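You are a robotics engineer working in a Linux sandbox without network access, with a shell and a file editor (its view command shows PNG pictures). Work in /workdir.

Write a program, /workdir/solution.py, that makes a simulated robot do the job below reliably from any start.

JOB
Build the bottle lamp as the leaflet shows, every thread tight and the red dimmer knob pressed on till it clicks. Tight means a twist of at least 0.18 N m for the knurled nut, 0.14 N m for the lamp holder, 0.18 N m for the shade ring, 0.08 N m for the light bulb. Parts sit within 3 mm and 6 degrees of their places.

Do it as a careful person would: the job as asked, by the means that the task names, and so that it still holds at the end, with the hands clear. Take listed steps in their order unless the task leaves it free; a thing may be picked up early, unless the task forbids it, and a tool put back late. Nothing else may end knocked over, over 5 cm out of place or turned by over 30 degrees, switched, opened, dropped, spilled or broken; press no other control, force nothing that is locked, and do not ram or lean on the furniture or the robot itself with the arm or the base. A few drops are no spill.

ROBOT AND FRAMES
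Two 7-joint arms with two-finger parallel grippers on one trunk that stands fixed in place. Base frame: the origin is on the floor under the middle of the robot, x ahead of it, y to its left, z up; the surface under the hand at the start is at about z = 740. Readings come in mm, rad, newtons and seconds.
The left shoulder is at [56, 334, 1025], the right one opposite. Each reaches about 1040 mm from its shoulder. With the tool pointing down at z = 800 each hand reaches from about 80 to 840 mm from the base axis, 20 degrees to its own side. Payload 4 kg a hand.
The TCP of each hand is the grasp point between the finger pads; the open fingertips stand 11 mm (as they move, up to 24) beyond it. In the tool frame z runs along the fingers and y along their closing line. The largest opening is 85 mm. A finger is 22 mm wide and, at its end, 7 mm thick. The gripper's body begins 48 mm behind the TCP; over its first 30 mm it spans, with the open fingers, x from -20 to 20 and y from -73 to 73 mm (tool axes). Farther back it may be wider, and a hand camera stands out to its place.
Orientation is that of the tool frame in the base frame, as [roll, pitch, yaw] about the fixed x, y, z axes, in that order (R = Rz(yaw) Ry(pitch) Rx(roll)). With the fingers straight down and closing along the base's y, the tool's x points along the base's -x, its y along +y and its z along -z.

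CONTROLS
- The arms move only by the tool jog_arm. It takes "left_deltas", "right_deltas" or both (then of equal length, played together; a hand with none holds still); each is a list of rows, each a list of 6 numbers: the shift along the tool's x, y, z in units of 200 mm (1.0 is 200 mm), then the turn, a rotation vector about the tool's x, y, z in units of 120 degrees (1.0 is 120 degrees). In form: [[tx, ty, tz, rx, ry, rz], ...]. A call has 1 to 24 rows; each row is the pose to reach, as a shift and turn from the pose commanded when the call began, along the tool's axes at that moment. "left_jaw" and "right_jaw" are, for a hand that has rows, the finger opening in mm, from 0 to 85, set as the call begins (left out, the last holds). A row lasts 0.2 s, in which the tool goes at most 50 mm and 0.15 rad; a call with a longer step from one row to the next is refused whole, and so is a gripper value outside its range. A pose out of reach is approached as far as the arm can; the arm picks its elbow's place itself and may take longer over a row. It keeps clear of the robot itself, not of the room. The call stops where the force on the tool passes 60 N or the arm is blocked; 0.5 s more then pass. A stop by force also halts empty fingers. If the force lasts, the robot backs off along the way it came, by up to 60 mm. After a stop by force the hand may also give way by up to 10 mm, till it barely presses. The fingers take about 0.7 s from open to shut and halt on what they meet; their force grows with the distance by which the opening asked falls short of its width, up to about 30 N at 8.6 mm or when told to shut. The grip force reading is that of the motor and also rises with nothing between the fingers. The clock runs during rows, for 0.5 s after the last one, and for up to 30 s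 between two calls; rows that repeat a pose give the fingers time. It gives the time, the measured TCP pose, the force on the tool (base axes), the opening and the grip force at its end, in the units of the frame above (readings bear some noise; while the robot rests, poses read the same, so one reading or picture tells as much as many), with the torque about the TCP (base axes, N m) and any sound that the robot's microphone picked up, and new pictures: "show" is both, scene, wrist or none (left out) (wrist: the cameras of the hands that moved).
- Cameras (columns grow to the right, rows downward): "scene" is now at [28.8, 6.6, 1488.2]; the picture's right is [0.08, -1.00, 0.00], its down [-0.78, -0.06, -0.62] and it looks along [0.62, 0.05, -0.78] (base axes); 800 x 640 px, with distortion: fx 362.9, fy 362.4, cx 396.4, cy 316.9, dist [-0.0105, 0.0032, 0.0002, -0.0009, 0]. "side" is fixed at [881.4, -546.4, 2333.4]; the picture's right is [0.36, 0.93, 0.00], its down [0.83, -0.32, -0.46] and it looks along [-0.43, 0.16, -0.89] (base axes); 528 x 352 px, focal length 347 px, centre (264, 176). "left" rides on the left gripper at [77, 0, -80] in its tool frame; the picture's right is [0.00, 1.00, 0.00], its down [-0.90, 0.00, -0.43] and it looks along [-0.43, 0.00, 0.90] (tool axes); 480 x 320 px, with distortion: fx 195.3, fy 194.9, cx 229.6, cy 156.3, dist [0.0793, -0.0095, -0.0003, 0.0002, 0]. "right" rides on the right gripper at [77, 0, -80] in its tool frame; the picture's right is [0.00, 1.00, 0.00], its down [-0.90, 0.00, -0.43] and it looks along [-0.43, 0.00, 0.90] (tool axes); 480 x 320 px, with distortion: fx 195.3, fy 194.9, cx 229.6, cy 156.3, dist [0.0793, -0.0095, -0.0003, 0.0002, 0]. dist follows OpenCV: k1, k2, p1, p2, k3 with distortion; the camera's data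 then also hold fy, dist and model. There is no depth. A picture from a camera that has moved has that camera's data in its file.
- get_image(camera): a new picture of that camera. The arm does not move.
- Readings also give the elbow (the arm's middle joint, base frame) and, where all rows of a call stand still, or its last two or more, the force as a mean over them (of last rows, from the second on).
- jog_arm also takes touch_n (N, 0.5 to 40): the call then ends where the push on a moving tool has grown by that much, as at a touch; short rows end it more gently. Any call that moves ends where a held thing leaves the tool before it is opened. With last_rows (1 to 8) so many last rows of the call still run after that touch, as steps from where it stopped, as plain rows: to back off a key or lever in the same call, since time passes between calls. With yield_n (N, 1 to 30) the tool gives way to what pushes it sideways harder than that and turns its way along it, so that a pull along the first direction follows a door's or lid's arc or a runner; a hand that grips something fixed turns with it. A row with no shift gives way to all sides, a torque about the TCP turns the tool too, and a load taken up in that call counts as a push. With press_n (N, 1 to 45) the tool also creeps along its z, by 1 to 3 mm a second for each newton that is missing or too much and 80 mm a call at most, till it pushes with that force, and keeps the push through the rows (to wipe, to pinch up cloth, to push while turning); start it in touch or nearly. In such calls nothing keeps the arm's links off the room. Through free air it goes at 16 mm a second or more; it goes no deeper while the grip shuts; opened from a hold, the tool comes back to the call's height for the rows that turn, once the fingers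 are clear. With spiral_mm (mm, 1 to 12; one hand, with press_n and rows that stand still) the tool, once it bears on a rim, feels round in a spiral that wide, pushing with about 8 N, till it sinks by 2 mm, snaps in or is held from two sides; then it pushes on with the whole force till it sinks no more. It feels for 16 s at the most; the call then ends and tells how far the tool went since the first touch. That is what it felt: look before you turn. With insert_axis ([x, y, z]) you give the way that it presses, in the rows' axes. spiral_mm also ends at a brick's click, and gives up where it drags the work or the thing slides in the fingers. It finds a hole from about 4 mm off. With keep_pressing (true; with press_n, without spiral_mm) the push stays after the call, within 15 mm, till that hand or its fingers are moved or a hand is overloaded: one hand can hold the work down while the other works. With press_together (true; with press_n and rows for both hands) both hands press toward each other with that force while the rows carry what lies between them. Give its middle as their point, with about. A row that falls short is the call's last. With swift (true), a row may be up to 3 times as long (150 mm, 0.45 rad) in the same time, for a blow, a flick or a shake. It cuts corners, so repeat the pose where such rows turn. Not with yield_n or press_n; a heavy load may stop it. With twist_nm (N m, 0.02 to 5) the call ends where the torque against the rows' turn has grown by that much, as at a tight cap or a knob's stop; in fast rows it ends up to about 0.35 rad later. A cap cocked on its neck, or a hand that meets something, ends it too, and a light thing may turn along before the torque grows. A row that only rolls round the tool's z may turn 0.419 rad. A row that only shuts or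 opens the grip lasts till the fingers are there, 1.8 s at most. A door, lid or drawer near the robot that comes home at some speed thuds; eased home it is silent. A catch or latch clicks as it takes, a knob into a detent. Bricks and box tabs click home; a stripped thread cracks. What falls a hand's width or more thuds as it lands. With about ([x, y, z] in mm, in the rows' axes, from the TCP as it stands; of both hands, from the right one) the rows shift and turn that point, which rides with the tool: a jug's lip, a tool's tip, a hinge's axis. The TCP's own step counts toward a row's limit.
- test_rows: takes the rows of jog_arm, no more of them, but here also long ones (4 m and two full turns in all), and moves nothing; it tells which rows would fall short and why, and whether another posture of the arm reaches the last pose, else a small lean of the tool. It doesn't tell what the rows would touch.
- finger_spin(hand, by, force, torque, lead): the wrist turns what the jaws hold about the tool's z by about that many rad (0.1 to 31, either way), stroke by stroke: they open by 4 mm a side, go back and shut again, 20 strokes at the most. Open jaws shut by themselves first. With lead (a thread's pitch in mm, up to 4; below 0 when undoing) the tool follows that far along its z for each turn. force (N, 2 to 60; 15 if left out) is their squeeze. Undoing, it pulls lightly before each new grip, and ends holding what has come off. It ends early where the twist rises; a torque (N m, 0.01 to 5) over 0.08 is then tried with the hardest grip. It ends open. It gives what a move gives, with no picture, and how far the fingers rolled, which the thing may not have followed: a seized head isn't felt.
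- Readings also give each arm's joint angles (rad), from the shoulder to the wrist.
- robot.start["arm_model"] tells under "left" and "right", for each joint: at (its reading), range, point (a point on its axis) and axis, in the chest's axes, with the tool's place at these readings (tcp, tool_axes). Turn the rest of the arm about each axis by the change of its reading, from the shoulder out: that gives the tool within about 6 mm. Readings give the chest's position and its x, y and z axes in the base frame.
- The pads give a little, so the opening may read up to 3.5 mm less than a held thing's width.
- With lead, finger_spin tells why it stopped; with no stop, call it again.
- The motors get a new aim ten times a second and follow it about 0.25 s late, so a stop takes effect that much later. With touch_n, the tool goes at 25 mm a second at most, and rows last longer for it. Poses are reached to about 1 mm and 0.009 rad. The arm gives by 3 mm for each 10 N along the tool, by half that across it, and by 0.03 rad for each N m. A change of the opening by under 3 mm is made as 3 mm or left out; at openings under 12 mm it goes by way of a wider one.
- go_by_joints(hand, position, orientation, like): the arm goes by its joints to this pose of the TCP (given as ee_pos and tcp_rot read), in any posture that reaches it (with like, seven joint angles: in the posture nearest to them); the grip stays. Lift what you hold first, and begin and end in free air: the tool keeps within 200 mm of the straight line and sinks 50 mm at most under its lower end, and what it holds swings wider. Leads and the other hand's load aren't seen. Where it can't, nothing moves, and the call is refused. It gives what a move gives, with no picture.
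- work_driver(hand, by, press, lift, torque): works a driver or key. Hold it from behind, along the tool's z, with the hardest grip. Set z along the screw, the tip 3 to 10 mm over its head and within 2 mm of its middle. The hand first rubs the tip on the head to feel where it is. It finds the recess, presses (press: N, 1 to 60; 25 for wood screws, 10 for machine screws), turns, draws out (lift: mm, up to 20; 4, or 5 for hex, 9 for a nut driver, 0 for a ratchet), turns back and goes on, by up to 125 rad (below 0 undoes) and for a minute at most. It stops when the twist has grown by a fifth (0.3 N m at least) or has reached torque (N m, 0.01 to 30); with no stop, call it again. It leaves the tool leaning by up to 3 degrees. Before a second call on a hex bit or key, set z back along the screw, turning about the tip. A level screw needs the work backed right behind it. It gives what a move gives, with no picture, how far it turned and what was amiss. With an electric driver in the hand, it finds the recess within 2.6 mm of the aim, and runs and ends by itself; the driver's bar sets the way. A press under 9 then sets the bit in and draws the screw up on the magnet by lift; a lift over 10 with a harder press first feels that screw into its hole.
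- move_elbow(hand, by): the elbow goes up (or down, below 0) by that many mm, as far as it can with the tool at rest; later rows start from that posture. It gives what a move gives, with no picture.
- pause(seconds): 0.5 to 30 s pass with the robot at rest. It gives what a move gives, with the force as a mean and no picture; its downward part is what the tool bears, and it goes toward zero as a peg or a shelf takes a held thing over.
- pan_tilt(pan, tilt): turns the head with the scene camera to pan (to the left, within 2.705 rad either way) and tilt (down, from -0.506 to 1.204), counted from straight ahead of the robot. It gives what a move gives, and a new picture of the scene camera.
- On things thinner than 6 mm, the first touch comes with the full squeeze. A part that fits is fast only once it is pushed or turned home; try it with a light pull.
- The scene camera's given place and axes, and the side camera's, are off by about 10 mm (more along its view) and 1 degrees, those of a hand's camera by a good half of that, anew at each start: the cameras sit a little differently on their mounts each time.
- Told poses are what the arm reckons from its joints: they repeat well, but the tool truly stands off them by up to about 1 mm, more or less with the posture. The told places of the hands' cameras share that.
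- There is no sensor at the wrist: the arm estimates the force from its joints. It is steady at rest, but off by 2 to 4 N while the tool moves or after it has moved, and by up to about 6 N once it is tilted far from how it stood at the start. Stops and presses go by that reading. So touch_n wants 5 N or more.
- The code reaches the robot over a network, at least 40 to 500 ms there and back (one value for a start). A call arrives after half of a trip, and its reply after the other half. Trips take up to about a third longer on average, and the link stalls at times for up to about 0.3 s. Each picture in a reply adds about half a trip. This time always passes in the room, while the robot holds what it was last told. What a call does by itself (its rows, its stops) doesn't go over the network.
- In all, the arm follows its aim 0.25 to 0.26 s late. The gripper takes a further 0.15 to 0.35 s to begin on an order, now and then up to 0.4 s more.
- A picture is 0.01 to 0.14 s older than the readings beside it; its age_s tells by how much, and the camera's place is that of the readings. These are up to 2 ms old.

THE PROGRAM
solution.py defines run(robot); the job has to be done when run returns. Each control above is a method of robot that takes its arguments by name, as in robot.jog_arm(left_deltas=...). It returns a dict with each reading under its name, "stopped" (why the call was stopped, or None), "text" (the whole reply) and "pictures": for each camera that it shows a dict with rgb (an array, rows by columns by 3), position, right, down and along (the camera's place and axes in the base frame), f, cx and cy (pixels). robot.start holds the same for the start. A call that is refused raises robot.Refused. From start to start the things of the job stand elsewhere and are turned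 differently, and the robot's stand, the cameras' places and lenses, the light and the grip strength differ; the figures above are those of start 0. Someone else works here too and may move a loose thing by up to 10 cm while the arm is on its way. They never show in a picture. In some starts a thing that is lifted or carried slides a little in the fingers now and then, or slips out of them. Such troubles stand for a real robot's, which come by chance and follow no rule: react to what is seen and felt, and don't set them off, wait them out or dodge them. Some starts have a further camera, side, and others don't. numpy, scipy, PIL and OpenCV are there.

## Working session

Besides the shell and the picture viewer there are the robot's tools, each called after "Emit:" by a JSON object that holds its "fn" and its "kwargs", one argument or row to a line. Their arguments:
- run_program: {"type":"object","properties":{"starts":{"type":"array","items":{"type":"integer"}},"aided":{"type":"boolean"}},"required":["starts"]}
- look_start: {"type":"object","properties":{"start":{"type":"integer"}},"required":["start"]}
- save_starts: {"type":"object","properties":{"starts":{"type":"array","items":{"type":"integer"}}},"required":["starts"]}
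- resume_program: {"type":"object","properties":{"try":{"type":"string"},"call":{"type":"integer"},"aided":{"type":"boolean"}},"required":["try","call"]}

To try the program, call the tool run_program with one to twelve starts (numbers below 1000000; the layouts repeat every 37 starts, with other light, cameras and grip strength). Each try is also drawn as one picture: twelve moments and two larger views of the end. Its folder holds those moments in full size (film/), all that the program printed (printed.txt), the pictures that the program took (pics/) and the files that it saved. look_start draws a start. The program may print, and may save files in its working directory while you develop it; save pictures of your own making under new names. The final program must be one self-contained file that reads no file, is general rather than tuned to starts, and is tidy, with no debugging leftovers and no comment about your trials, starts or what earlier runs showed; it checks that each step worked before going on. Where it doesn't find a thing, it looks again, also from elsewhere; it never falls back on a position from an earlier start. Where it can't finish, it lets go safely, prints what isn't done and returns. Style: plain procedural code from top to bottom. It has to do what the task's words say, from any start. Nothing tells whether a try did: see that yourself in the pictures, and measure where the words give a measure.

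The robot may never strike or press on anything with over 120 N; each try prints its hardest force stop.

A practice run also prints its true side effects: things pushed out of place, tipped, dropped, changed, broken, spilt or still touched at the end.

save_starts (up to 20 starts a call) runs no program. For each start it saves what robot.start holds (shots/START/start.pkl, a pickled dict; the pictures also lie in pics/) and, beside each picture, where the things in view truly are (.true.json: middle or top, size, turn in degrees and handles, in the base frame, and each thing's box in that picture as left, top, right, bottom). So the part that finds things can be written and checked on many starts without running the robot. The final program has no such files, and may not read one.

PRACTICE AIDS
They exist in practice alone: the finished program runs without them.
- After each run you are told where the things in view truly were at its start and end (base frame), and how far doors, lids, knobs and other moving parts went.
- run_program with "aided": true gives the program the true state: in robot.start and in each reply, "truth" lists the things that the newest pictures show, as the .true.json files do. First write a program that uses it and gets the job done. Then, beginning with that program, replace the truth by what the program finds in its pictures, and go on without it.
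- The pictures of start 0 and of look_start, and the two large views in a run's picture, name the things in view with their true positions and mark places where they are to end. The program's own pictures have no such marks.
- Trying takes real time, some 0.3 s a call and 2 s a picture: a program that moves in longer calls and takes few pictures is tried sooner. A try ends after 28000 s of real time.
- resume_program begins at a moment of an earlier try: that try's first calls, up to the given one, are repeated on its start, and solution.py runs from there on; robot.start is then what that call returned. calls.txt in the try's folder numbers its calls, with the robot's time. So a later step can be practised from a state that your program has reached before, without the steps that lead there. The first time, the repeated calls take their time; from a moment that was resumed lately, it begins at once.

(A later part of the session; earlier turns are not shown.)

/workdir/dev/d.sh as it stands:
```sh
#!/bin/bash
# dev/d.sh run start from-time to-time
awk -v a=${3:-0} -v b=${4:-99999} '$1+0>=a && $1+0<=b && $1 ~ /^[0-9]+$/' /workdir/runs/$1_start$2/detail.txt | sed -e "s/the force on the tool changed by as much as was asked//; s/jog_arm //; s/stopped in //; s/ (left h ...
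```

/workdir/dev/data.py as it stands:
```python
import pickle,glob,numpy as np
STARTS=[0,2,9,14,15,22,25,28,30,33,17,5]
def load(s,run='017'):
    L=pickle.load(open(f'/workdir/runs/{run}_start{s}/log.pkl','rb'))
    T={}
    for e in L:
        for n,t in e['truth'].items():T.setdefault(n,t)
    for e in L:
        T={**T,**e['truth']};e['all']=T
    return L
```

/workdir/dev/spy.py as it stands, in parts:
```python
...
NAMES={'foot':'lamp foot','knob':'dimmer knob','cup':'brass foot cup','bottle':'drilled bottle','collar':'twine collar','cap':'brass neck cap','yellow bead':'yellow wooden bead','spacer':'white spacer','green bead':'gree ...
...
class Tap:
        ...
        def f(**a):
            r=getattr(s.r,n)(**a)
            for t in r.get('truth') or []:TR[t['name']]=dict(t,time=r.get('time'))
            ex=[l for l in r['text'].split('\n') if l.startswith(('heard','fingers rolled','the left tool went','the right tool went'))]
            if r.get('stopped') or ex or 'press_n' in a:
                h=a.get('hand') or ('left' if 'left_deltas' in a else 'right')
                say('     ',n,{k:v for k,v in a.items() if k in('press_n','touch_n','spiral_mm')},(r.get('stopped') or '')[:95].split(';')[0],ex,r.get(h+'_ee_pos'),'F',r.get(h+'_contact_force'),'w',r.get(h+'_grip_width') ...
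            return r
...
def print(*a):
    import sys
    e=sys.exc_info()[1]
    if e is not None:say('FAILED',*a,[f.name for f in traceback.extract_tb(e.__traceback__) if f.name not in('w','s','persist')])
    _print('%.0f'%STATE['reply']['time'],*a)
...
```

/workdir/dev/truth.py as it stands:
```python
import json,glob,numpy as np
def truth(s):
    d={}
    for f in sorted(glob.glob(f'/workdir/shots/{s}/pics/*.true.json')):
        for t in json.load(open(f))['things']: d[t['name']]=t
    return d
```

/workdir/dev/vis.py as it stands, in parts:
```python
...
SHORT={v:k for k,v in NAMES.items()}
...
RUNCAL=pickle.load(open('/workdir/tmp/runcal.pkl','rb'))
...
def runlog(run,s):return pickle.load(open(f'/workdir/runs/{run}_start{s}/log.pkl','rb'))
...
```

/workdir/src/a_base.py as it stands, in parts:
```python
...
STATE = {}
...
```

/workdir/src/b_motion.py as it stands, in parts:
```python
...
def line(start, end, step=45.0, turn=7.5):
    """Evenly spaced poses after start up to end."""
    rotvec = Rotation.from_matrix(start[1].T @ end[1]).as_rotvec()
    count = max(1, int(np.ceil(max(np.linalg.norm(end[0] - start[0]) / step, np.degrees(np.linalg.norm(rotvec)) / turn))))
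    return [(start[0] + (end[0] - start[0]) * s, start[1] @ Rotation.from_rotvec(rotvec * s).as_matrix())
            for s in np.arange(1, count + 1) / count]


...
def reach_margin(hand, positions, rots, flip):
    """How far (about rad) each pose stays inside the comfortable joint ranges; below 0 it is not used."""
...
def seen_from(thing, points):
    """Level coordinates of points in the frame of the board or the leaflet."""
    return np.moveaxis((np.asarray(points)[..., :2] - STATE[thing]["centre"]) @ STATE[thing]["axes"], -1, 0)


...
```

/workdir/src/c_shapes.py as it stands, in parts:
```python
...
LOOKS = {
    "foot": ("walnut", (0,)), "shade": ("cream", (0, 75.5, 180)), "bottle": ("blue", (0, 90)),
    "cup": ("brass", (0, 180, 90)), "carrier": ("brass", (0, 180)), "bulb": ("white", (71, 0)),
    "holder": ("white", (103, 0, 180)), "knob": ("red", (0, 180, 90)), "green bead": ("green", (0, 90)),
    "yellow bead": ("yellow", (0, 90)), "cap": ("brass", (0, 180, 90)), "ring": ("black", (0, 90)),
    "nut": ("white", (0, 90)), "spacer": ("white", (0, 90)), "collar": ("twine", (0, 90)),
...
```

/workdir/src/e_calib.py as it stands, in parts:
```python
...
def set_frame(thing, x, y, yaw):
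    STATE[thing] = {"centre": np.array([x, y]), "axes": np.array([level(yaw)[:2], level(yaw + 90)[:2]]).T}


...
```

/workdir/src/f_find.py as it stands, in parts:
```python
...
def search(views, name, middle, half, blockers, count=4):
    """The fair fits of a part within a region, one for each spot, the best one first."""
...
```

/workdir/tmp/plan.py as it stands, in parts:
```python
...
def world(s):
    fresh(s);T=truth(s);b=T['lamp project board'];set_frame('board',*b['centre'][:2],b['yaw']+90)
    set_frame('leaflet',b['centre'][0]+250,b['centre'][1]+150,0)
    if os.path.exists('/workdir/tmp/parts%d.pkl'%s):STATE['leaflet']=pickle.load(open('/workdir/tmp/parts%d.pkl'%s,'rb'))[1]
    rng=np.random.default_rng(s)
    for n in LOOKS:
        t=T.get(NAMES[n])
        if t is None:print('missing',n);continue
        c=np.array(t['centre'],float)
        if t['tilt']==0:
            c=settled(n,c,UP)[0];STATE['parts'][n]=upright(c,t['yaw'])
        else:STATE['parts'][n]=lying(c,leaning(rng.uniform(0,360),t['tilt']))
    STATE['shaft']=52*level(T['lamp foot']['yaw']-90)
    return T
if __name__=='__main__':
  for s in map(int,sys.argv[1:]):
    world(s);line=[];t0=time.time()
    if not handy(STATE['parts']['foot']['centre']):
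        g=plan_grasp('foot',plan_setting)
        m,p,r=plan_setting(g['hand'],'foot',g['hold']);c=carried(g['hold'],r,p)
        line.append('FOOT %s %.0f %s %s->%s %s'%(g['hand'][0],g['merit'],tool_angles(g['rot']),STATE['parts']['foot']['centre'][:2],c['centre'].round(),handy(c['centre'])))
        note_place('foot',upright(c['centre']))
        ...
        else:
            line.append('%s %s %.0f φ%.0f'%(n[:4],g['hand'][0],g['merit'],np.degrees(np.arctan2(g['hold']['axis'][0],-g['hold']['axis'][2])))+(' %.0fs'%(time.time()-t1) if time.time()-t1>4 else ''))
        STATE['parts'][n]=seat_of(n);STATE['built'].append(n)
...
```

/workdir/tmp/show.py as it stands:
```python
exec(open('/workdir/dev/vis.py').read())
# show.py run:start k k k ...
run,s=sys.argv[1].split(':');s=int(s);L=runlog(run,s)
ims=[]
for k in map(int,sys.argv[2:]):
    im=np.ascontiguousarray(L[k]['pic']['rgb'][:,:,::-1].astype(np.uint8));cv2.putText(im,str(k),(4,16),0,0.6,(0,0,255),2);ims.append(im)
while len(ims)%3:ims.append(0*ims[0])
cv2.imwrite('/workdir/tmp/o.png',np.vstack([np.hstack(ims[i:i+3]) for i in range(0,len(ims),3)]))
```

```bash
cd /workdir && export OMP_NUM_THREADS=1 OPENBLAS_NUM_THREADS=1; sed -i "s/if not handy(STATE\['parts'\]\['foot'\]\['centre'\]):/if ease_at(STATE['parts']['foot']['centre'])<2:/; s/handy(c\['centre'\])/ease_at(c['centre'])/" tmp/plan.py; cat > tmp/edge.py <<'EOF'
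exec(open('/workdir/tmp/plan.py').read().split("if __name__")[0])
for s in range(37):
    T=world(s);o=[]
    for n in LOOKS:
        t=T.get(NAMES[n])
        if t is None:continue
        x,y=seen_from('board',np.array(t['centre']))
        if t['tilt']>2 or x<-165:o.append('%s (%.0f,%.0f) z%.0f t%.0f'%(n,x,y,t['centre'][2],t['tilt']))
    tb=[ (k,v) for k,v in T.items() if 'table' in k or 'bench' in k or 'desk' in k]
    print(s,' | '.join(o),tb if s==0 else '')
print(list(T))
EOF
python3 tmp/edge.py
```

```text
0 holder (-139,-138) z768 t104 []
1 bulb (65,-108) z765 t71 | holder (21,-256) z768 t104 
2 shade (148,-384) z805 t6 | bulb (-82,-142) z765 t71 | holder (58,-206) z768 t104 | ring (-174,-61) z754 t26 
3 bulb (-74,-104) z765 t72 | holder (-110,-186) z768 t104 | ring (174,-79) z754 t27 
4 shade (143,-380) z806 t7 | bulb (111,-190) z765 t71 | holder (-132,-78) z768 t104 | ring (-176,-211) z753 t23 
5 bulb (-79,-58) z765 t71 | holder (-121,-182) z768 t104 | yellow bead (-166,245) z760 t0 
6 bulb (92,-72) z765 t72 | holder (-143,-198) z768 t104 | ring (179,-121) z752 t19 
7 holder (-129,-160) z768 t104 | ring (174,-213) z754 t26 
8 bulb (154,40) z765 t71 | holder (-113,-32) z768 t104 
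9 bulb (135,32) z765 t72 | holder (-180,-164) z761 t82 Traceback (most recent call last):
  File "/workdir/tmp/edge.py", line 3, in <module>
    T=world(s);o=[]
  File "<string>", line 6, in world
KeyError: 'lamp project board'
```

```bash
cd /workdir && export OMP_NUM_THREADS=1 OPENBLAS_NUM_THREADS=1; cat dev/truth.py; ls shots/10 shots/10/pics; python3 - <<'EOF'
import sys;sys.path.insert(0,'/workdir/dev')
from truth import truth
for s in range(37):
    T=truth(s)
    if 'lamp project board' not in T or len(T)<17:print(s,len(T),'board' ,'lamp project board' in T)
print(truth(0).keys())
EOF
```

```text
import json,glob,numpy as np
def truth(s):
    d={}
    for f in sorted(glob.glob(f'/workdir/shots/{s}/pics/*.true.json')):
        for t in json.load(open(f))['things']: d[t['name']]=t
    return d
shots/10:
pics
start.pkl

shots/10/pics:
000_left.json
000_left.png
000_left.true.json
000_right.json
000_right.png
000_right.true.json
000_scene.json
000_scene.png
000_scene.true.json
000_side.json
000_side.png
000_side.true.json
0 16 board True
1 16 board True
2 16 board True
3 16 board True
4 16 board True
5 16 board True
6 16 board True
7 16 board True
8 16 board True
9 16 board True
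10 16 board False
11 16 board True
12 16 board True
13 16 board True
14 16 board True
15 16 board True
16 16 board True
17 16 board True
18 16 board True
19 16 board True
20 16 board True
21 16 board True
22 16 board True
23 16 board True
24 16 board True
25 16 board True
26 16 board True
27 16 board True
28 16 board True
29 16 board False
30 16 board False
31 16 board True
32 16 board True
33 16 board True
34 16 board True
35 16 board True
36 16 board True
dict_keys(['lamp foot', 'brass foot cup', 'drilled bottle', 'twine collar', 'brass neck cap', 'yellow wooden bead', 'white spacer', 'green wooden bead', 'shade carrier', 'lamp shade', 'knurled nut', 'lamp holder', 'shade ring', 'light bulb', 'dimmer knob', 'lamp project board'])
```

```bash
cd /workdir && export OMP_NUM_THREADS=1 OPENBLAS_NUM_THREADS=1; python3 - <<'EOF'
import sys;sys.path.insert(0,'/workdir/dev')
from truth import truth
for s in (10,29,30):print([ (k,v['centre'],v['yaw']) for k,v in truth(s).items() if 'board' in k])
EOF
sed -i "s/b=T\['lamp project board'\]/b=[v for k,v in T.items() if 'board' in k][0]/" tmp/plan.py; python3 tmp/edge.py | tail -29 | cut -c1-170
```

```text
[]
[]
[]
0 holder (-139,-138) z768 t104 []
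1 bulb (65,-108) z765 t71 | holder (21,-256) z768 t104 
2 shade (148,-384) z805 t6 | bulb (-82,-142) z765 t71 | holder (58,-206) z768 t104 | ring (-174,-61) z754 t26 
3 bulb (-74,-104) z765 t72 | holder (-110,-186) z768 t104 | ring (174,-79) z754 t27 
4 shade (143,-380) z806 t7 | bulb (111,-190) z765 t71 | holder (-132,-78) z768 t104 | ring (-176,-211) z753 t23 
5 bulb (-79,-58) z765 t71 | holder (-121,-182) z768 t104 | yellow bead (-166,245) z760 t0 
6 bulb (92,-72) z765 t72 | holder (-143,-198) z768 t104 | ring (179,-121) z752 t19 
7 holder (-129,-160) z768 t104 | ring (174,-213) z754 t26 
8 bulb (154,40) z765 t71 | holder (-113,-32) z768 t104 
9 bulb (135,32) z765 t72 | holder (-180,-164) z761 t82 Traceback (most recent call last):
  File "/workdir/tmp/edge.py", line 3, in <module>
    T=world(s);o=[]
  File "<string>", line 6, in world
IndexError: list index out of range
```

```bash
cd /workdir && export OMP_NUM_THREADS=1 OPENBLAS_NUM_THREADS=1; python3 - <<'EOF'
import sys;sys.path.insert(0,'/workdir/dev')
from truth import truth
for s in (10,29,30):print([ (k,v['centre'],v['yaw'],v.get('size')) for k,v in truth(s).items() if k not in truth(0)])
print(truth(0)['lamp project board'])
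EOF
sed -i "s/b=\[v for k,v in T.items() if 'board' in k\]\[0\]/b=[v for k,v in T.items() if k not in SHORT][0]/" tmp/plan.py; python3 tmp/edge.py | tail -29 | cut -c1-170
```

```text
[('lamp leaflet', [785.0, 188.0, 873.0], -85.0, [420.0, 193.0, 265.0])]
[('lamp leaflet', [794.0, 148.0, 873.0], -100.0, [420.0, 193.0, 265.0])]
[('lamp leaflet', [770.0, 150.0, 873.0], -74.0, [420.0, 193.0, 265.0])]
{'name': 'lamp project board', 'centre': [619.0, 84.0, 752.0], 'size': [860.0, 340.0, 25.0], 'yaw': -90.0, 'tilt': 0, 'foot_top_z': [740.0, 765.0], 'box': [273, 183, 472, 315]}
9 bulb (135,32) z765 t72 | holder (-180,-164) z761 t82 
10 foot (-361,-185) z863 t0 | shade (-368,-519) z807 t0 | bottle (-400,-37) z809 t0 | cup (-390,230) z755 t0 | carrier (-547,-551) z755 t0 | bulb (-364,-326) z765 t71 | h
11 cup (-168,152) z755 t0 | bulb (-67,-192) z765 t71 | holder (75,-209) z768 t104 
12 shade (144,-399) z805 t6 | holder (-88,-201) z768 t104 | collar (-169,300) z756 t0 
13 bulb (-41,-217) z765 t71 | holder (-153,-83) z768 t104 
14 shade (161,-391) z805 t6 | bulb (5,-143) z771 t93 | holder (-161,-55) z768 t104 
15 bulb (175,-186) z763 t99 | holder (-128,-216) z768 t104 
16 bulb (149,-19) z765 t72 | holder (-181,44) z761 t82 
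17 bulb (167,-44) z763 t58 | ring (-167,-161) z755 t0 
18 shade (146,-390) z805 t6 | bulb (-82,-212) z765 t72 | holder (-102,-57) z768 t104 
19 bulb (-63,-171) z771 t93 | holder (-181,-130) z761 t82 | ring (-174,37) z754 t25 
20 bulb (24,-167) z765 t72 | holder (-159,-72) z767 t109 
21 bulb (60,-141) z765 t72 | holder (60,-242) z768 t104 
22 shade (155,-386) z805 t6 | bulb (131,48) z765 t71 | holder (54,-232) z768 t104 | ring (-169,68) z755 t0 | spacer (-181,199) z750 t90 
23 bulb (151,1) z765 t71 | holder (-111,-119) z768 t104 
24 shade (152,-400) z805 t6 | bulb (161,-104) z763 t59 | holder (-156,82) z768 t104 | nut (-168,178) z754 t0 
25 bulb (68,-145) z765 t72 | holder (233,-65) z759 t104 
26 shade (123,-411) z805 t6 | bulb (25,-125) z765 t72 | holder (117,-190) z768 t104 | ring (180,-134) z752 t19 
27 bulb (-34,-199) z765 t72 | holder (-160,-152) z768 t104 | yellow bead (-167,250) z760 t0 
28 bulb (164,-173) z763 t59 | holder (-185,-173) z765 t122 
29 foot (-267,-226) z863 t0 | shade (-91,-608) z805 t6 | bottle (-216,-71) z809 t0 | cup (-306,-37) z755 t0 | carrier (-361,-545) z755 t0 | bulb (-334,-343) z765 t72 | ho
30 foot (-429,1) z863 t0 | shade (-389,-380) z807 t0 | bottle (-230,99) z809 t0 | cup (-350,154) z755 t0 | carrier (-581,-351) z755 t0 | bulb (-298,-127) z765 t72 | holde
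31 bulb (61,-179) z765 t71 | holder (-136,-170) z768 t104 | ring (-168,17) z755 t0 
32 bulb (136,-138) z765 t72 | holder (-118,-175) z768 t104 
33 shade (148,-396) z805 t6 | bulb (-77,-99) z765 t71 | holder (-162,-239) z768 t104 | ring (-175,2) z753 t24 
34 bulb (102,-172) z765 t71 | holder (-122,-192) z768 t104 | green bead (-170,251) z758 t0 | yellow bead (-170,345) z760 t0 | ring (-175,-47) z753 t25 
35 bulb (14,-169) z765 t71 | holder (-125,-204) z768 t104 
36 bulb (163,-110) z765 t72 | holder (-52,-272) z768 t104 
['lamp foot', 'brass foot cup', 'drilled bottle', 'twine collar', 'brass neck cap', 'yellow wooden bead', 'white spacer', 'green wooden bead', 'shade carrier', 'lamp shad
```

```bash
cd /workdir && export OMP_NUM_THREADS=1 OPENBLAS_NUM_THREADS=1; ls runs | tr '\n' ' '; echo; cat > tmp/drift.py <<'EOF'
exec(open('/workdir/dev/vis.py').read())
# all moves of loose parts before their step
for d in sys.argv[1:]:
    try:L=pickle.load(open(d+'/log.pkl','rb'))
    except Exception:continue
    if not L or 'step' not in L[0] or 'all' not in L[0]:continue
    o=[]
    for n in LOOKS:
        last=None
        for e in L:
            t=e['all'].get(NAMES[n])
            if t is None:continue
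            if n!='foot' and (n in e['state']['built'] or any(h['name']==n for h in e['state']['held'].values()) or t['centre'][2]>830):break
            c=np.array(t['centre'])
            if last is not None and np.linalg.norm(c-last[0])>2.5:o.append('%s@%.0f(%s) %s t%d>%d'%(n,e['time'],e['step'][:4],(c-last[0]).astype(int),last[1],t['tilt']))
            if last is None or np.linalg.norm(c-last[0])>2.5:last=(c,t['tilt'])
    print(d[5:],' | '.join(o))
EOF
python3 tmp/drift.py runs/018* runs/020* | cut -c1-420
```

```text
003_start0 004_start30 005_start0 006_start0 007_start0 008_start0 009_start1 010_start1 011_start1 012_start1 013_start1 014_start1 015_start1 016_start18 016_start22 016_start29 017_start0 017_start14 017_start15 017_start17 017_start2 017_start22 017_start25 017_start28 017_start30 017_start33 017_start5 017_start9 018_start0 018_start5 018_start9 019_start1 019_start10 019_start15 019_start17 019_start22 019_start28 019_start3 019_start33 019_start4 019_start6 019_start7 019_start8 020_start1 020_start10 020_start15 020_start17 020_start22 020_start28 020_start3 020_start33 020_start4 020_start6 020_start7 020_start8 
018_start0 foot@120(knob) [7 7 0] t0>0 | foot@140(knob) [10  9  0] t0>0 | foot@843(yell) [1 4 0] t0>0 | foot@894(spac) [ -6 -51   0] t0>0 | foot@1486(gree) [ 2 -3  0] t0>0
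018_start5 foot@119(foot) [-86  96   0] t0>0 | foot@177(knob) [-1  3  0] t0>0 | foot@199(knob) [13 -1  0] t0>0 | cap@405(cap) [  2 -59   0] t0>0
018_start9 foot@703(yell) [-4  2  0] t0>0 | foot@886(yell) [1 3 0] t0>0 | foot@1560(hold) [2 2 0] t0>0 | shade@1942(shad) [-28  80   0] t0>0
020_start1 bulb@138(knob) [ 2 -2  0] t71>72 | holder@138(knob) [-3  0  0] t104>104 | holder@780(hold) [-154   26    0] t104>104
020_start10 bulb@119(knob) [2 2 0] t71>72
020_start15 
020_start17 
020_start22 holder@131(knob) [ 2 -2  0] t104>104 | cap@334(cap) [ 12 -83   0] t0>0
020_start28 holder@287(bott) [  30  540 -746] t122>104 | collar@296(coll) [-32 -79   0] t0>0
020_start3 shade@1289(shad) [1 3 0] t0>0 | spacer@391(spac) [ 11 -21   0] t0>0 | spacer@404(spac) [ 19 -36   0] t0>0
020_start33 foot@123(foot) [-110   24    0] t0>0 | foot@246(cup) [16  7  0] t0>0 | bulb@123(foot) [-2  2  0] t71>72 | holder@123(foot) [-3  2  0] t104>104
020_start4 foot@102(foot) [-95  35   0] t0>0 | foot@1239(bulb) [45 91  0] t0>0 | nut@606(nut) [-3 -2  1] t0>0 | nut@610(nut) [-50 -43  -1] t0>0
020_start6 foot@184(knob) [-98 163 -51] t0>95 | foot@187(knob) [ 4 -5  9] t95>90 | knob@91(knob) [81 35  0] t0>0
020_start7 holder@104(knob) [ 0 -3  0] t104>104
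020_start8 foot@919(hold) [2 2 0] t0>0 | holder@104(knob) [-2  2  0] t104>104
```

```bash
cd /workdir && export OMP_NUM_THREADS=1 OPENBLAS_NUM_THREADS=1; cp -r src src_bak3; cat dev/ed.py; python3 - <<'EOF'
s=open('tmp/plan.py').read()
s=s.replace("""b=[v for k,v in T.items() if k not in SHORT][0];set_frame('board',*b['centre'][:2],b['yaw']+90)
    set_frame('leaflet',b['centre'][0]+250,b['centre'][1]+150,0)
""","""b=T.get('lamp project board') or {'centre':{10:[570,20],29:[560,-30],30:[560,0]}[s],'yaw':-90};set_frame('board',*b['centre'][:2],b['yaw']+90)
    set_frame('leaflet',b['centre'][0]+250,b['centre'][1]+150,0)
    if s in(10,30):
        st=(runlog('020',10)[-1]['state'] if s==10 else {'board':RUNCAL[30][1],'leaflet':STATE['leaflet']});STATE['board']=st['board'];STATE['leaflet']=st['leaflet']
""")
s=s.replace("if __name__=='__main__':","""if os.environ.get('NOFLIP'):
    def reach_merit(hand, stations, rots):
        margin=np.min([reach_margin(hand, positions, rots, 1) for positions in stations], axis=0)
        return np.where(margin > 0, 40 * np.minimum(margin, 0.25), -np.inf)
if __name__=='__main__':""")
s=s.replace("""line.append('%s %s %.0f φ%.0f'%(n[:4],g['hand'][0],g['merit'],""","""if g['merit']<-18:line.append('%s %s %.0f φ%.0f'%(n[:4],g['hand'][0],g['merit'],""")
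open('tmp/plan.py','w').write(s)
EOF
(python3 tmp/plan.py $(seq 0 28) $(seq 30 36) > tmp/o1.txt 2>&1 &) ; NOFLIP=1 python3 tmp/plan.py $(seq 0 28) $(seq 30 36) > tmp/o2.txt 2>&1; sleep 45; paste -d'\n' tmp/o1.txt tmp/o2.txt | sed 's/\[[^]]*\]//g' | cut -c1-150
```

```text
import re,glob
def rep(old,new,count=1):
    hits=[f for f in glob.glob('/workdir/src/*.py') if old in open(f).read()]
    assert len(hits)==1,(len(hits),old[:70])
    s=open(hits[0]).read();assert count==0 or s.count(old)==count,(s.count(old),old[:70])
    open(hits[0],'w').write(s.replace(old,new))
def func(name,new):
    """replace a top-level function (new may hold several, or be empty)"""
    for f in glob.glob('/workdir/src/*.py'):
        s=open(f).read();m=re.search(r'^def %s\(.*?(?=^\S|\Z)'%re.escape(name),s,re.S|re.M)
        m=re.search(r'^def %s\([^\n]*\n(?:[ \t][^\n]*\n|\n)*'%re.escape(name),s,re.M)
        if m:
            last=m.end()==len(s);body=new.strip('\n')
            open(f,'w').write((s[:m.start()]+(body+('\n' if last else '\n\n\n') if body else '')+s[m.end():]).rstrip('\n')+'\n');return
    raise KeyError(name)
0 7s 
0 7s 
1 6s 
1 6s 
2 6s 
2 6s 
3 6s 
3 6s 
4 6s FOOT l -4  -> 8.73326454997785
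4 6s FOOT l -4  -> 8.73326454997785
5 7s FOOT r -4  -> 6.839302428583961
5 7s FOOT l -4  -> 6.839302428583961
6 7s ring l -20 φ10
6 6s ring l -20 φ10
7 7s cup r -19 φ50
7 7s cup r -19 φ50
8 7s 
8 7s 
9 7s 
9 6s 
10 7s 
10 7s 
11 7s 
11 6s 
12 7s hold r -22 φ80
12 7s hold r -22 φ80
13 6s 
13 6s 
14 6s bulb r -83 φ90
14 6s bulb r -83 φ90
15 5s 
15 5s 
16 6s 
16 6s 
17 7s 
17 7s 
18 6s 
18 6s 
19 6s 
19 6s 
20 7s hold r -23 φ100
20 7s hold r -25 φ100
21 7s FOOT r -4  -> 7.768079566516214
21 7s FOOT l -4  -> 7.768079566516214
22 7s spac r -28 φ60
22 7s spac r -28 φ60
23 7s 
23 7s 
24 6s hold r -26 φ100
24 6s hold r -27 φ100
25 6s holder NONE
25 6s holder NONE
26 6s hold r -31 φ110
26 6s hold r -31 φ110
27 6s 
27 6s 
28 6s 
28 6s 
30 7s cup r -21 φ50 | hold l -40 φ110
30 7s cup r -21 φ50 | holder NONE
31 7s FOOT r -4  -> 7.369171867371719
31 7s FOOT l -4  -> 7.369171867371719
32 7s 
32 7s 
33 6s FOOT l -4  -> 9.952778860256997
33 6s FOOT l -4  -> 9.952778860256997 | cup l -20 φ60
34 6s FOOT r -4  -> 9.987945156349856
34 6s FOOT l -4  -> 9.987945156349856
35 6s 
35 6s 
36 6s 
36 6s 
```

```bash
cd /workdir && for s in 1 3 4 6 7 8 10 15 17 22 28 33; do echo -n "$s: "; grep go_by_joints runs/020_start$s/calls.txt | awk '{printf "%s ", $2}'; echo -n " elbow: "; grep -c move_elbow runs/020_start$s/calls.txt; done; head -5 runs/020_start1/calls.txt | cut -c1-250; for s in 1 3 4 8 10 22; do echo "== $s"; grep -h 'FAILED\|SLID\|!!' runs/020_start$s/detail.txt | sed 's/  */ /g' | cut -c1-170; done
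```

```text
1: 8.8 16.6 160.6 179.5 724.2  elbow: 15
3: 8.1 15.0 268.1  elbow: 19
4: 8.4 15.9 163.0 205.7 219.7 519.7 572.0 1233.2  elbow: 16
6: 9.5 16.8 144.2 158.7 182.1 203.2  elbow: 19
7: 8.5 15.8 121.7 134.5 163.5 175.4 315.2  elbow: 14
8: 8.1 15.2 391.2  elbow: 23
10: 7.6 14.7 690.1  elbow: 10
15: 10.8 18.2 146.6 270.6 281.7 1088.1 1098.2 1261.5  elbow: 23
17: 7.8 15.7 408.6  elbow: 14
22: 9.5 17.1 1293.7  elbow: 16
28: 8.2 16.2 136.6 153.0 178.6 190.7 1024.0  elbow: 27
33: 8.9 16.3 94.6 107.8 191.0 205.0 232.6 244.5 255.8 305.1 360.2 377.2 547.0 611.7 624.8 642.7  elbow: 7
1 1.3 s jog_arm
2 8.8 s go_by_joints
3 9.9 s jog_arm
4 16.6 s go_by_joints
5 18.5 s jog_arm
== 1
 bulb score 0.71 err [ 0.1 -3.9 0.9] tilt 71(71) !!
 knob score 0.81 err [-0.9 1.2 2.4] tilt 90(0) !!
 ring score 0.40 err [ 1.1 -2.4 -0.2] tilt 0(0) !!
 82 FAILED foot: the dimmer is not to be seen ['ready_foot']
 94 FAILED foot: the dimmer is not to be seen ['ready_foot']
 99 inspect foot score 0.65 err [ 0.1 -2.5 0.5] tilt 0(0) !! 
 106 FAILED foot: the dimmer is not to be seen ['ready_foot']
 147 see_on_lamp rise 0.0 knob score -1.00 err [ 1.9 -2.7 -1. ] tilt 0(0) !! true [779.0, 794.0] 
 180 see_on_lamp rise 0.0 knob score -1.00 err [ 2.1 -1.5 0. ] tilt 0(0) !! true [777.0, 793.0] 
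 241 see_hold bottle moved [ 0.8 0.2 -1.7] 0.4 deg err [ 0.8 -0.4 2.5] tilt 0(0) !! | prior err [ 0.9 -0.3 0.6] tilt 0(0)
 460 see_hold green bead moved [ 0.5 -0. -4.2] 2.0 deg err [0.2 0.1 1.2] tilt 2(1) | prior err [ 0.1 -1.6 -2.7] tilt 0(1) SLID
 764 FAILED holder: 485.6310992456622 is not a number from -400 to 400 ['fit_part', 'put_on', 'line_up', 'travel', 'raise_elbow', 'call', 'f', 'call', '_answer']
 1316 FAILED shade: it does not sit right on the lamp ['fit_part']
== 3
 knob score 0.86 err [0.2 0.5 2. ] tilt 12(0) !!
 361 see_hold yellow bead moved [ 1.8 0. -2.9] 0.3 deg err [-0.2 -0.3 3.5] tilt 0(1) !! | prior err [ 0.3 -0.2 0.2] tilt 0(1)
 391 track True spacer score 0.46 err [-9.6 18.9 0. ] tilt 0(0) !! 
 399 FAILED spacer: the fingers did not shut on it ['fit_part', 'put_on', 'fetch', 'pick']
 505 FAILED nut: it slipped out of the fingers ['fit_part', 'put_on', 'line_up', 'travel', 'play', 'jog', 'call']
 1126 see_hold bulb moved [-1.7 0.1 -1.1] 9.0 deg err [-2.5 1.6 2.5] tilt 9(2) !! | prior err [-0.5 1.2 2.3] tilt 0(2)
 1127 see_hold bulb moved [ 0. -0. 0.] 0.0 deg err [-2.1 1.1 0.8] tilt 0(8) !! | prior err [-2.1 1.1 0.8] tilt 0(8) SLID
 1285 FAILED shade: it slipped out of the fingers ['fit_part', 'put_on', 'line_up', 'travel', 'play', 'jog', 'call']
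 1311 see_hold shade moved [ 2.6 0.5 -0.4] 1.3 deg err [ 0.3 -0.2 1.8] tilt 1(3) | prior err [-0.3 -2.2 0.2] tilt 0(3) SLID
== 4
 shade score 0.61 err [ 2.5 -1.4 -0.5] tilt 6(7) !!
 578 FAILED nut: it is no longer where it was ['fit_part', 'put_on', 'fetch', 'pick']
 599 FAILED nut: it slipped out of the fingers ['fit_part', 'put_on', 'fetch', 'pick', 'shift', 'move', 'play', 'jog', 'call']
 610 track False nut score 0.63 err [50.8 44. 0.5] tilt 0(0) !! 
 610 FAILED nut: it is no longer where it was ['fit_part', 'put_on', 'fetch', 'pick']
 640 see_lamp err [ 2.3 -1.2 0.5] tilt 0(0) !! 
 1042 see_lamp err [ 2.7 -1.1 0.5] tilt 0(0) !! 
 1258 see_hold bulb moved [-0.1 0.1 -0.1] 0.5 deg err [0.1 0.6 0.6] tilt 1(7) !! | prior err [0.1 0.8 0.6] tilt 0(7) SLID
== 8
 121 see_lamp err [ 2.9 -0.1 0.5] tilt 0(0) !! 
 139 FAILED knob: it has not clicked home ['fit_part']
 145 see_lamp err [2.7 0.8 0.5] tilt 0(0) !! 
 401 see_hold yellow bead moved [ 2. -0. -2.2] 1.2 deg err [ 0.4 -0.5 2.6] tilt 1(0) !! | prior err [ 0.5 -1.1 -0.3] tilt 0(0)
 492 see_hold green bead moved [ 0.3 -0.1 -3.7] 2.0 deg err [-0. 0.5 2.7] tilt 2(0) !! | prior err [ 1.6 0.5 -0.6] tilt 0(0)
 516 inspect nut score 0.65 err [1. 2.5 0.5] tilt 0(0) !! 
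== 10
 444 FAILED nut: it slipped out of the fingers ['fit_part', 'put_on', 'fetch', 'pick', 'shift', 'move', 'play', 'jog', 'call']
== 22
 knob score 0.74 err [-0.4 -1. 2.4] tilt 90(0) !!
 83 FAILED foot: the dimmer is not to be seen ['ready_foot']
 334 track False cap score 0.73 err [-12.3 83.5 0.5] tilt 0(0) !! 
 334 FAILED cap: it is no longer where it was ['fit_part', 'put_on', 'fetch', 'pick']
 941 see_lamp err [ 1.8 -1.3 0.5] tilt 0(0) !! 
 1149 see_hold bulb moved [-1.4 -0. -1.2] 9.5 deg err [0.3 2. 1.7] tilt 9(1) !! | prior err [-0. 0.3 2.3] tilt 0(1)
 1151 see_hold bulb moved [-0.1 -0.1 -0.1] 0.1 deg err [-0.1 3.1 0.1] tilt 0(9) !! | prior err [-0.2 3. 0.2] tilt 1(9) SLID
```

```bash
cd /workdir && dev/d.sh 020 4 560 645; echo; dev/d.sh 020 10 425 470; echo; dev/d.sh 020 3 375 410;  dev/d.sh 020 3 485 530
```

```text
 564 look #46 r [588. 262. 797.] [20. 60. 0.] 
 564 inspect nut score 0.65 err [ 1.4 -0.3 0.5] tilt 0(0) 
 564 plan_grasp plan_placing left merit -9.1 phi 20 tool [30. 20. 0.] jaw 42 
 578 look #47 l [657. 285. 807.] [30. 20. -1.] 
 578 track False nut score 0.65 err [ 1.4 -0.3 0.5] tilt 0(0) 
 578 FAILED nut: it is no longer where it was ['fit_part', 'put_on', 'fetch', 'pick']
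 583 look #48 l [646. 277. 837.] [-140. -10. -0.] 
 583 inspect nut score 0.59 err [-0.5 -0.9 0.5] tilt 0(0) 
 583 plan_grasp plan_placing left merit -4.9 phi 20 tool [120. 20. 0.] jaw 42 
 592 look #49 l [656. 285. 805.] [120. 20. -0.] 
 592 track True nut score 0.74 err [-0.3 -0.4 0.5] tilt 0(0) 
 598 grip True w 26.8 
 598 {} row 2 the held thing left the tool [656.8, 285.3, 806.3] F [-0.5, -1.9, 0.6] w 0.0
 599 FAILED nut: it slipped out of the fingers ['fit_part', 'put_on', 'fetch', 'pick', 'shift', 'move', 'play', 'jog', 'call']
 604 look #50 l [674. 280. 947.] [-20. 10. 0.] 
 606 look #51 l [671. 281. 838.] [-20. -10. -0.] 
 606 inspect nut score 0.63 err [ 0.8 1. -0.5] tilt 0(0) 
 606 hunt nut 
 606 plan_grasp plan_placing left merit -0.5 phi 20 tool [-70. 20. 0.] jaw 42 
 610 look #52 l [652. 287. 805.] [-70. 20. 0.] 
 610 track False nut score 0.63 err [50.8 44. 0.5] tilt 0(0) !! 
 610 FAILED nut: it is no longer where it was ['fit_part', 'put_on', 'fetch', 'pick']
 612 look #53 l [667. 276. 836.] [-40. -10. 0.] 
 612 inspect nut none 
 616 look #54 l [657. 304. 946.] [80. 10. 0.] 
 619 look #55 l [619. 243. 836.] [ -0. -10. 0.] 
 619 inspect nut score 0.67 err [ 0.4 -0.3 0.5] tilt 0(0) 
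 619 hunt nut 
 619 plan_grasp plan_placing right merit 3.6 phi 20 tool [70. 20. -0.] jaw 42 
 630 look #56 r [603. 242. 807.] [70. 20. -0.] 
 630 track True nut score 0.42 err [0.5 0. 0.5] tilt 0(0) 
 635 grip True w 26.8 
 640 look #57 r [ 509. 26. 1018.] [-2. 20. -0.] 
 640 see_hold nut moved [-0.1 0. -0.1] 0.0 deg err [ 0.5 -0.2 -0.4] tilt 0(1) | prior err [ 0.6 -0.2 -0.5] tilt 0(1)
 640 see_lamp err [ 2.3 -1.2 0.5] tilt 0(0) !! 
 642 touch row 5 [537.2, 10.8, 1003.7] F [1.4, -1.1, 2.3] w 26.8
 644 touch row 3 [536.9, 10.8, 1003.3] F [0.4, -1.2, 0.5] w 26.8
 645 {'press_n': 8.0, 'spiral_mm': 4.0} row 4sank [' [-1.6, 0.4, -11.4]'] [535.3, 11.5, 991.9] F [1.4, 0.2, 2.6] w 26.4

 428 look #43 r [ 457. -33. 1028.] [-20. -10. -0.] 
 428 see_lamp err [-0.2 -0.5 0.5] tilt 0(0) 
 428 see_on_lamp rise 1.1 green bead err [ 0.8 -0.5 -0.5] tilt 0(0) true [939.0, 957.0] 
 428 STEP nut
 434 look #44 r [451. 197. 847.] [120. 60. -0.] 
 434 inspect nut score 0.65 err [-0.5 0.5 0.5] tilt 0(0) 
 434 plan_grasp plan_placing right merit -9.1 phi 20 tool [90. 20. 0.] jaw 42 
 438 look #45 r [398. 287. 804.] [90. 20. -0.] 
 438 track True nut score 0.50 err [-0.1 0.3 0.5] tilt 0(0) 
 443 grip True w 26.0 
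 443 {} row 2 the held thing left the tool [397.9, 286.4, 804.9] F [0.3, -0.6, -1.0] w 0.0
 444 FAILED nut: it slipped out of the fingers ['fit_part', 'put_on', 'fetch', 'pick', 'shift', 'move', 'play', 'jog', 'call']
 448 look #46 r [415. 190. 922.] [100. 45. -0.] 
 455 look #47 r [406. 238. 885.] [-80. -10. -0.] 
 455 inspect nut score 0.66 err [-0.2 -0.2 0.5] tilt 0(0) 
 455 hunt nut 
 455 plan_grasp plan_placing right merit -5.2 phi 20 tool [60. 20. 0.] jaw 42 
 461 look #48 r [397. 287. 805.] [60. 20. -0.] 
 461 track True nut score 0.40 err [-0.2 -0.4 0.5] tilt 0(0) 
 466 grip True w 26.5 

 376 look #35 r [ 502. 113. 1002.] [160. -10. 0.] 
 376 see_lamp err [0.5 0.3 0.5] tilt 0(0) 
 376 see_on_lamp rise -1.2 yellow bead err [ 0.5 0.3 -0.5] tilt 0(0) true [907.0, 929.0] 
 376 STEP spacer
 382 look #36 r [579. 304. 843.] [100. 60. -0.] 
 382 inspect spacer score 0.61 err [-0.1 0.6 0. ] tilt 0(0) 
 382 plan_grasp plan_placing left merit -12.2 phi 0 tool [10. -0. 0.] jaw 38 
 391 look #37 l [558. 406. 804.] [10. -0. 0.] 
 391 track True spacer score 0.46 err [-9.6 18.9 0. ] tilt 0(0) !! 
 398 grip False w 38.0 
 399 FAILED spacer: the fingers did not shut on it ['fit_part', 'put_on', 'fetch', 'pick']
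 404 look #38 l [550. 396. 833.] [-140. -10. 0.] 
 404 inspect spacer none 
 487 look #47 l [ 507. 103. 1029.] [-161. -10. 0.] 
 487 see_lamp err [-0.1 -1.7 0.5] tilt 0(0) 
 487 see_on_lamp rise 2.1 green bead err [-1.1 -1.7 -0.5] tilt 0(0) true [939.0, 957.0] 
 487 STEP nut
 490 look #48 l [528. 470. 838.] [-100. -10. -0.] 
 490 inspect nut score 0.61 err [ 0.3 -0.7 0.5] tilt 0(0) 
 490 plan_grasp plan_placing left merit -9.1 phi 20 tool [70. 20. -0.] jaw 42 
 497 look #49 l [532. 483. 804.] [70. 20. -0.] 
 497 track True nut score 0.39 err [ 0.5 -0.3 0.5] tilt 0(0) 
 503 grip True w 26.8 
 504 {} row 1 the held thing left the tool [532.7, 483.5, 817.4] F [0.6, 0.6, -0.4] w 0.0
 505 FAILED nut: it slipped out of the fingers ['fit_part', 'put_on', 'line_up', 'travel', 'play', 'jog', 'call']
 510 look #50 l [549. 477. 945.] [-20. 10. -0.] 
 513 look #51 l [531. 469. 838.] [-100. -10. -0.] 
 513 inspect nut score 0.59 err [-0. -0.7 0.5] tilt 0(0) 
 513 hunt nut 
 513 plan_grasp plan_placing left merit -4.7 phi 20 tool [90. 20. 0.] jaw 42 
 521 look #52 l [533. 484. 805.] [90. 20. -0.] 
 521 track True nut score 0.47 err [-0. -0.5 0.5] tilt 0(0) 
 527 grip True w 26.4 
```

```bash
cd /workdir && dev/d.sh 020 1 70 125; echo; dev/d.sh 020 1 715 790; echo; dev/d.sh 020 1 1290 1360; echo; dev/d.sh 020 3 1270 1340; echo;  dev/d.sh 020 8 105 160; dev/d.sh 020 8 1150 1400 | tail -12
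```

```text
 81 look #8 r [ 492. -134. 966.] [100. 60. -0.] 
 81 inspect foot score 0.79 err [-0.2 0.8 0.5] tilt 0(0) 
 82 look #9 r [478. -51. 930.] [100. 45. 0.] 
 82 find_shaft False False 91.0 
 82 FAILED foot: the dimmer is not to be seen ['ready_foot']
 88 look #10 r [ 521. -64. 1003.] [-60. -10. -0.] 
 88 inspect foot score 0.71 err [ 0.7 -1.8 0.5] tilt 0(0) 
 94 look #11 r [446. -53. 931.] [81. 45. 0.] 
 94 find_shaft False False 91.0 
 94 FAILED foot: the dimmer is not to be seen ['ready_foot']
 99 look #12 r [ 442. -82. 1003.] [-100. -10. 0.] 
 99 inspect foot score 0.65 err [ 0.1 -2.5 0.5] tilt 0(0) !! 
 106 look #13 r [478. -54. 930.] [100. 45. -0.] 
 106 find_shaft False False 91.0 
 106 FAILED foot: the dimmer is not to be seen ['ready_foot']
 110 look #14 r [ 349. 77. 1003.] [160. -10. 0.] 
 110 inspect foot score 0.63 err [ 0.4 -0.9 0.5] tilt 0(0) 
 114 look #15 r [479. -52. 930.] [100. 45. 0.] 
 114 find_shaft True 51.8 at 91 91.0 
 114 STEP knob
 118 look #16 r [652. 26. 840.] [160. -10. 0.] 
 118 inspect knob score 0.83 err [ 0.2 -0.2 0. ] tilt 0(0) 
 118 plan_grasp plan_placing right merit -5.4 phi 30 tool [-0. 30. 0.] jaw 37 

 725 look #55 l [ 470. 52. 1043.] [ 60. -10. -0.] 
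 725 see_lamp err [-0.8 -0.1 0.5] tilt 0(0) 
 725 see_on_lamp rise -1.3 nut err [-0.8 -0.1 0. ] tilt 0(0) true [957.0, 968.0] 
 725 STEP holder
 736 look #56 l [ 558. -102. 830.] [-100. 60. -0.] 
 736 inspect holder score 0.71 err [ 0.1 -0.7 0.4] tilt 103(104) 
 736 plan_grasp plan_placing right merit -22.4 phi 100 tool [-83. -3. 0.] jaw 44 
 746 look #57 r [ 542. -198. 826.] [-83. -3. -0.] 
 746 track True holder score 0.65 err [-0.2 -1.2 0.4] tilt 103(104) 
 753 grip True w 27.6 
 764 FAILED holder: 485.6310992456622 is not a number from -400 to 400 ['fit_part', 'put_on', 'line_up', 'travel', 'raise_elbow', 'call', 'f', 'call', '_answer']
 772 touch row 9 [385.9, -172.7, 782.7] F [0.1, 0.0, 1.8] w 27.2
 778 set_down right 
 780 look #58 r [ 378. -188. 869.] [-100. -10. -0.] 
 780 inspect holder score 0.62 err [-0.4 -1.5 0.4] tilt 103(104) 
 780 plan_grasp plan_placing right merit -6.3 phi 60 tool [-81. -43. -0.] jaw 44 
 786 look #59 r [ 389. -180. 827.] [-80. -43. -0.] 
 786 track True holder score 0.50 err [-0.3 -1.2 0.4] tilt 103(104) 

 1290 look #81 r [ 604. -340. 900.] [-38. 30. 0.] 
 1290 track True shade score 0.33 err [-0.4 -0.7 0. ] tilt 0(0) 
 1296 grip True w 17.6 
 1302 look #82 r [ 347. -27. 1205.] [50. 30. 0.] 
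 1302 see_hold shade moved [-0. -0.4 -0. ] 0.0 deg err [ 0.6 -0.4 0.3] tilt 0(1) | prior err [ 1. -0.7 0.3] tilt 0(1)
 1302 see_lamp err [ 0.3 -1. 0.5] tilt 0(0) 
 1311 lower_part True underside 994.9 
 1316 look #83 r [ 437. -5. 1241.] [60. 30. 0.] 
 1316 see_lamp err [ 0.8 -0.8 0.5] tilt 0(0) (11.9s)
 1316 see_on_lamp rise None shade none true [995.0, 1111.0] (12.0s)
 1316 FAILED shade: it does not sit right on the lamp ['fit_part']
 1330 look #84 r [ 454. -10. 1241.] [80. 30. -0.] 
 1330 see_lamp err [0.3 0.9 0.5] tilt 0(0) 
 1330 see_on_lamp rise 0.0 shade err [0.3 0.9 0. ] tilt 0(0) true [995.0, 1111.0] 
 1330 STEP hands

 1277 look #81 r [ 614. -211. 902.] [-37. 30. 0.] 
 1277 track True shade score 0.33 err [0.1 0.2 0. ] tilt 0(0) 
 1282 grip True w 17.7 
 1284 {} row 4 the held thing left the tool [611.2, -209.4, 1062.0] F [0.0, -0.1, 0.2] w 0.0
 1285 FAILED shade: it slipped out of the fingers ['fit_part', 'put_on', 'line_up', 'travel', 'play', 'jog', 'call']
 1289 look #82 r [ 620. -225. 945.] [-60. 10. -0.] 
 1290 look #83 r [ 630. -291. 983.] [-80. -10. 0.] 
 1290 inspect shade score 0.43 err [ 0.1 -1.1 0. ] tilt 0(0) 
 1290 hunt shade 
 1290 plan_grasp plan_placing right merit 2.7 phi 30 tool [-102. 30. 0.] jaw 34 
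 1296 look #84 r [ 618. -207. 900.] [-101. 30. 0.] 
 1296 track True shade score 0.30 err [-0. -0.2 0. ] tilt 0(0) 
 1303 grip True w 18.1 
 1311 look #85 r [ 586. -11. 1205.] [86. 30. 0.] 
 1311 see_hold shade moved [ 2.6 0.5 -0.4] 1.3 deg err [ 0.3 -0.2 1.8] tilt 1(3) | prior err [-0.3 -2.2 0.2] tilt 0(3) SLID
 1311 see_lamp err [-0.3 0.9 0.5] tilt 0(0) 
 1314 touch row 19 [517.7, 101.7, 1114.8] F [-1.1, 1.1, -0.5] w 18.1
 1318 touch row 2 [517.8, 102.0, 1114.2] F [-3.0, 1.5, -1.6] w 18.1
 1320 lower_part True underside 997.2 
 1324 look #86 r [ 472. 89. 1241.] [20. 30. -0.] 
 1324 see_lamp err [0.9 1. 0.5] tilt 0(0) 
 1324 see_on_lamp rise 0.0 shade err [ 1.9 -0. 0. ] tilt 0(0) true [995.0, 1111.0] 
 1324 STEP hands

 106 touch row 5 [509.0, -14.4, 813.3] F [0.8, 2.9, -1.4] w 20.9
 108 touch row 3 [509.3, -14.9, 806.0] F [-0.2, 1.1, 1.0] w 20.9
 109 lower_part True underside 778.8 
 113 look #13 r [457. 28. 827.] [-40. 60. -0.] 
 113 see_lamp err [ 1.3 -0.3 0.5] tilt 0(0) 
 113 see_on_lamp rise 0.0 knob err [ 1.5 0.2 -1. ] tilt 0(0) true [779.0, 794.0] 
 121 look #14 r [511. -18. 844.] [180. -22. -0.] 
 121 see_lamp err [ 2.9 -0.1 0.5] tilt 0(0) !! 
 123 touch row 5 [513.8, -18.8, 821.3] F [1.7, 2.5, 0.1] w 0.0
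 125 {'press_n': 24.0} [515.5, -18.7, 820.2] F [-7.4, -3.3, 23.2] w 0.0
 126 {'press_n': 35.0} [515.5, -18.8, 820.0] F [-10.2, -5.8, 33.2] w 0.0
 128 {'press_n': 45.0} [515.5, -18.7, 819.8] F [-15.3, -8.4, 43.2] w 0.0
 132 press_knob False 
 139 look #15 r [550. -80. 824.] [120. 60. 0.] 
 139 see_lamp err [ 1.7 -0.5 0.5] tilt 0(0) 
 139 see_on_lamp rise 0.0 knob err [ 0.9 0. -1. ] tilt 0(0) true [779.0, 794.0] 
 139 FAILED knob: it has not clicked home ['fit_part']
 140 look #16 r [548. -80. 826.] [120. 60. 0.] 
 140 see_lamp err [ 1.5 -0.6 0.5] tilt 0(0) 
 140 see_on_lamp rise 0.0 knob err [ 0.8 -0.1 -1. ] tilt 0(0) true [779.0, 794.0] 
 145 look #17 r [512. -20. 843.] [180. -22. -0.] 
 145 see_lamp err [2.7 0.8 0.5] tilt 0(0) !! 
 149 touch row 5 [513.5, -17.4, 821.5] F [0.4, 2.7, -0.8] w 0.0
 151 {'press_n': 24.0} [514.8, -17.2, 820.3] F [-7.0, -3.0, 23.1] w 0.0
 153 {'press_n': 35.0} [514.9, -17.2, 820.1] F [-12.3, -5.7, 34.3] w 0.0
 154 {'press_n': 45.0} ['heard: snap'] [514.4, -17.7, 819.6] F [-17.1, -8.4, 44.4] w 0.0
 158 press_knob True 
 1302 track True shade score 0.29 err [ 1.2 -0.1 0. ] tilt 0(0) 
 1308 grip True w 17.9 
 1315 look #77 r [ 448. 52. 1207.] [ 6. 20. 0.] 
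 1315 see_hold shade moved [ 0.5 -0.1 0.4] 0.0 deg err [-0.9 -0.1 0.4] tilt 1(4) | prior err [-1.5 -0.2 0.6] tilt 1(4)
 1315 see_lamp err [1.5 0.1 0.5] tilt 0(0) 
 1318 touch row 19 [563.0, -12.1, 1117.1] F [1.7, 0.9, -0.4] w 17.9
 1322 touch row 2 [562.8, -11.9, 1116.9] F [2.3, 1.1, 0.1] w 17.9
 1324 lower_part True underside 997.5 
 1328 look #78 r [ 514. -11. 1240.] [ 0. 30. -0.] 
 1328 see_lamp err [ 1.5 -0.3 0.5] tilt 0(0) 
 1328 see_on_lamp rise 0.0 shade err [-1.5 -0.3 0. ] tilt 0(0) true [995.0, 1111.0] 
 1328 STEP hands
```

```bash
cd /workdir && cat runs/020_*/detail.txt | grep ' inspect .* score' | python3 -c "
import sys,re,collections
D=collections.defaultdict(lambda:([],[]))
for l in sys.stdin:
    m=re.search(r'inspect (.*) score (\S+) err \[\s*(\S+)\s+(\S+)\s+(\S+)\s*\]',l)
    if m:
        e=abs(float(m[3]))+abs(float(m[4]));D[m[1]][e>30].append(float(m[2]))
for k,(a,b) in D.items():print(k,'true',sorted(a)[:6],'n',len(a),'FALSE',sorted(b)[::-1][:10])
"; python3 tmp/show.py 020:3 36 37 38; cp tmp/o.png tmp/a.png; python3 tmp/show.py 020:8 77 78 14;  cp tmp/o.png tmp/b.png; dev/d.sh 020 33 690 900 | grep -i 'nut' | head -12; python3 - <<'EOF'
import cv2,numpy as np
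cv2.imwrite('/workdir/tmp/o.png',np.vstack([cv2.imread('/workdir/tmp/a.png'),cv2.imread('/workdir/tmp/b.png')]))
EOF
```

```text
foot true [0.63, 0.65, 0.7, 0.71, 0.77, 0.77] n 18 FALSE [0.77, 0.26, 0.26, 0.26, 0.23, 0.23, 0.23, 0.16]
knob true [0.8, 0.83, 0.84, 0.87, 0.87, 0.89] n 13 FALSE []
cup true [0.6, 0.71, 0.72, 0.73, 0.73, 0.75] n 11 FALSE []
bottle true [0.63, 0.69, 0.71, 0.71, 0.73, 0.73] n 11 FALSE []
collar true [0.54, 0.6, 0.66, 0.71, 0.72, 0.72] n 11 FALSE []
cap true [0.65, 0.71, 0.73, 0.73, 0.75, 0.75] n 12 FALSE []
yellow bead true [0.71, 0.74, 0.74, 0.75, 0.77, 0.79] n 11 FALSE []
spacer true [0.58, 0.6, 0.61, 0.61, 0.62, 0.63] n 12 FALSE []
green bead true [0.87, 0.89, 0.9, 0.91, 0.94, 0.94] n 11 FALSE []
nut true [0.54, 0.57, 0.59, 0.59, 0.59, 0.6] n 15 FALSE [0.66, 0.63, 0.52, 0.52, 0.52, 0.51, 0.46, 0.24]
holder true [0.6, 0.62, 0.68, 0.68, 0.7, 0.71] n 10 FALSE [0.28, 0.27, 0.26, 0.26, 0.25, 0.25, 0.23, 0.2]
carrier true [0.7, 0.72, 0.74, 0.78, 0.79, 0.79] n 9 FALSE []
ring true [0.33, 0.37, 0.5, 0.54, 0.58, 0.61] n 9 FALSE []
bulb true [0.64, 0.71, 0.72, 0.73, 0.78, 0.79] n 10 FALSE [0.33, 0.32, 0.3, 0.29, 0.26, 0.26, 0.25, 0.24, 0.24, 0.22]
shade true [0.39, 0.43, 0.44, 0.5, 0.51, 0.51] n 8 FALSE []
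```

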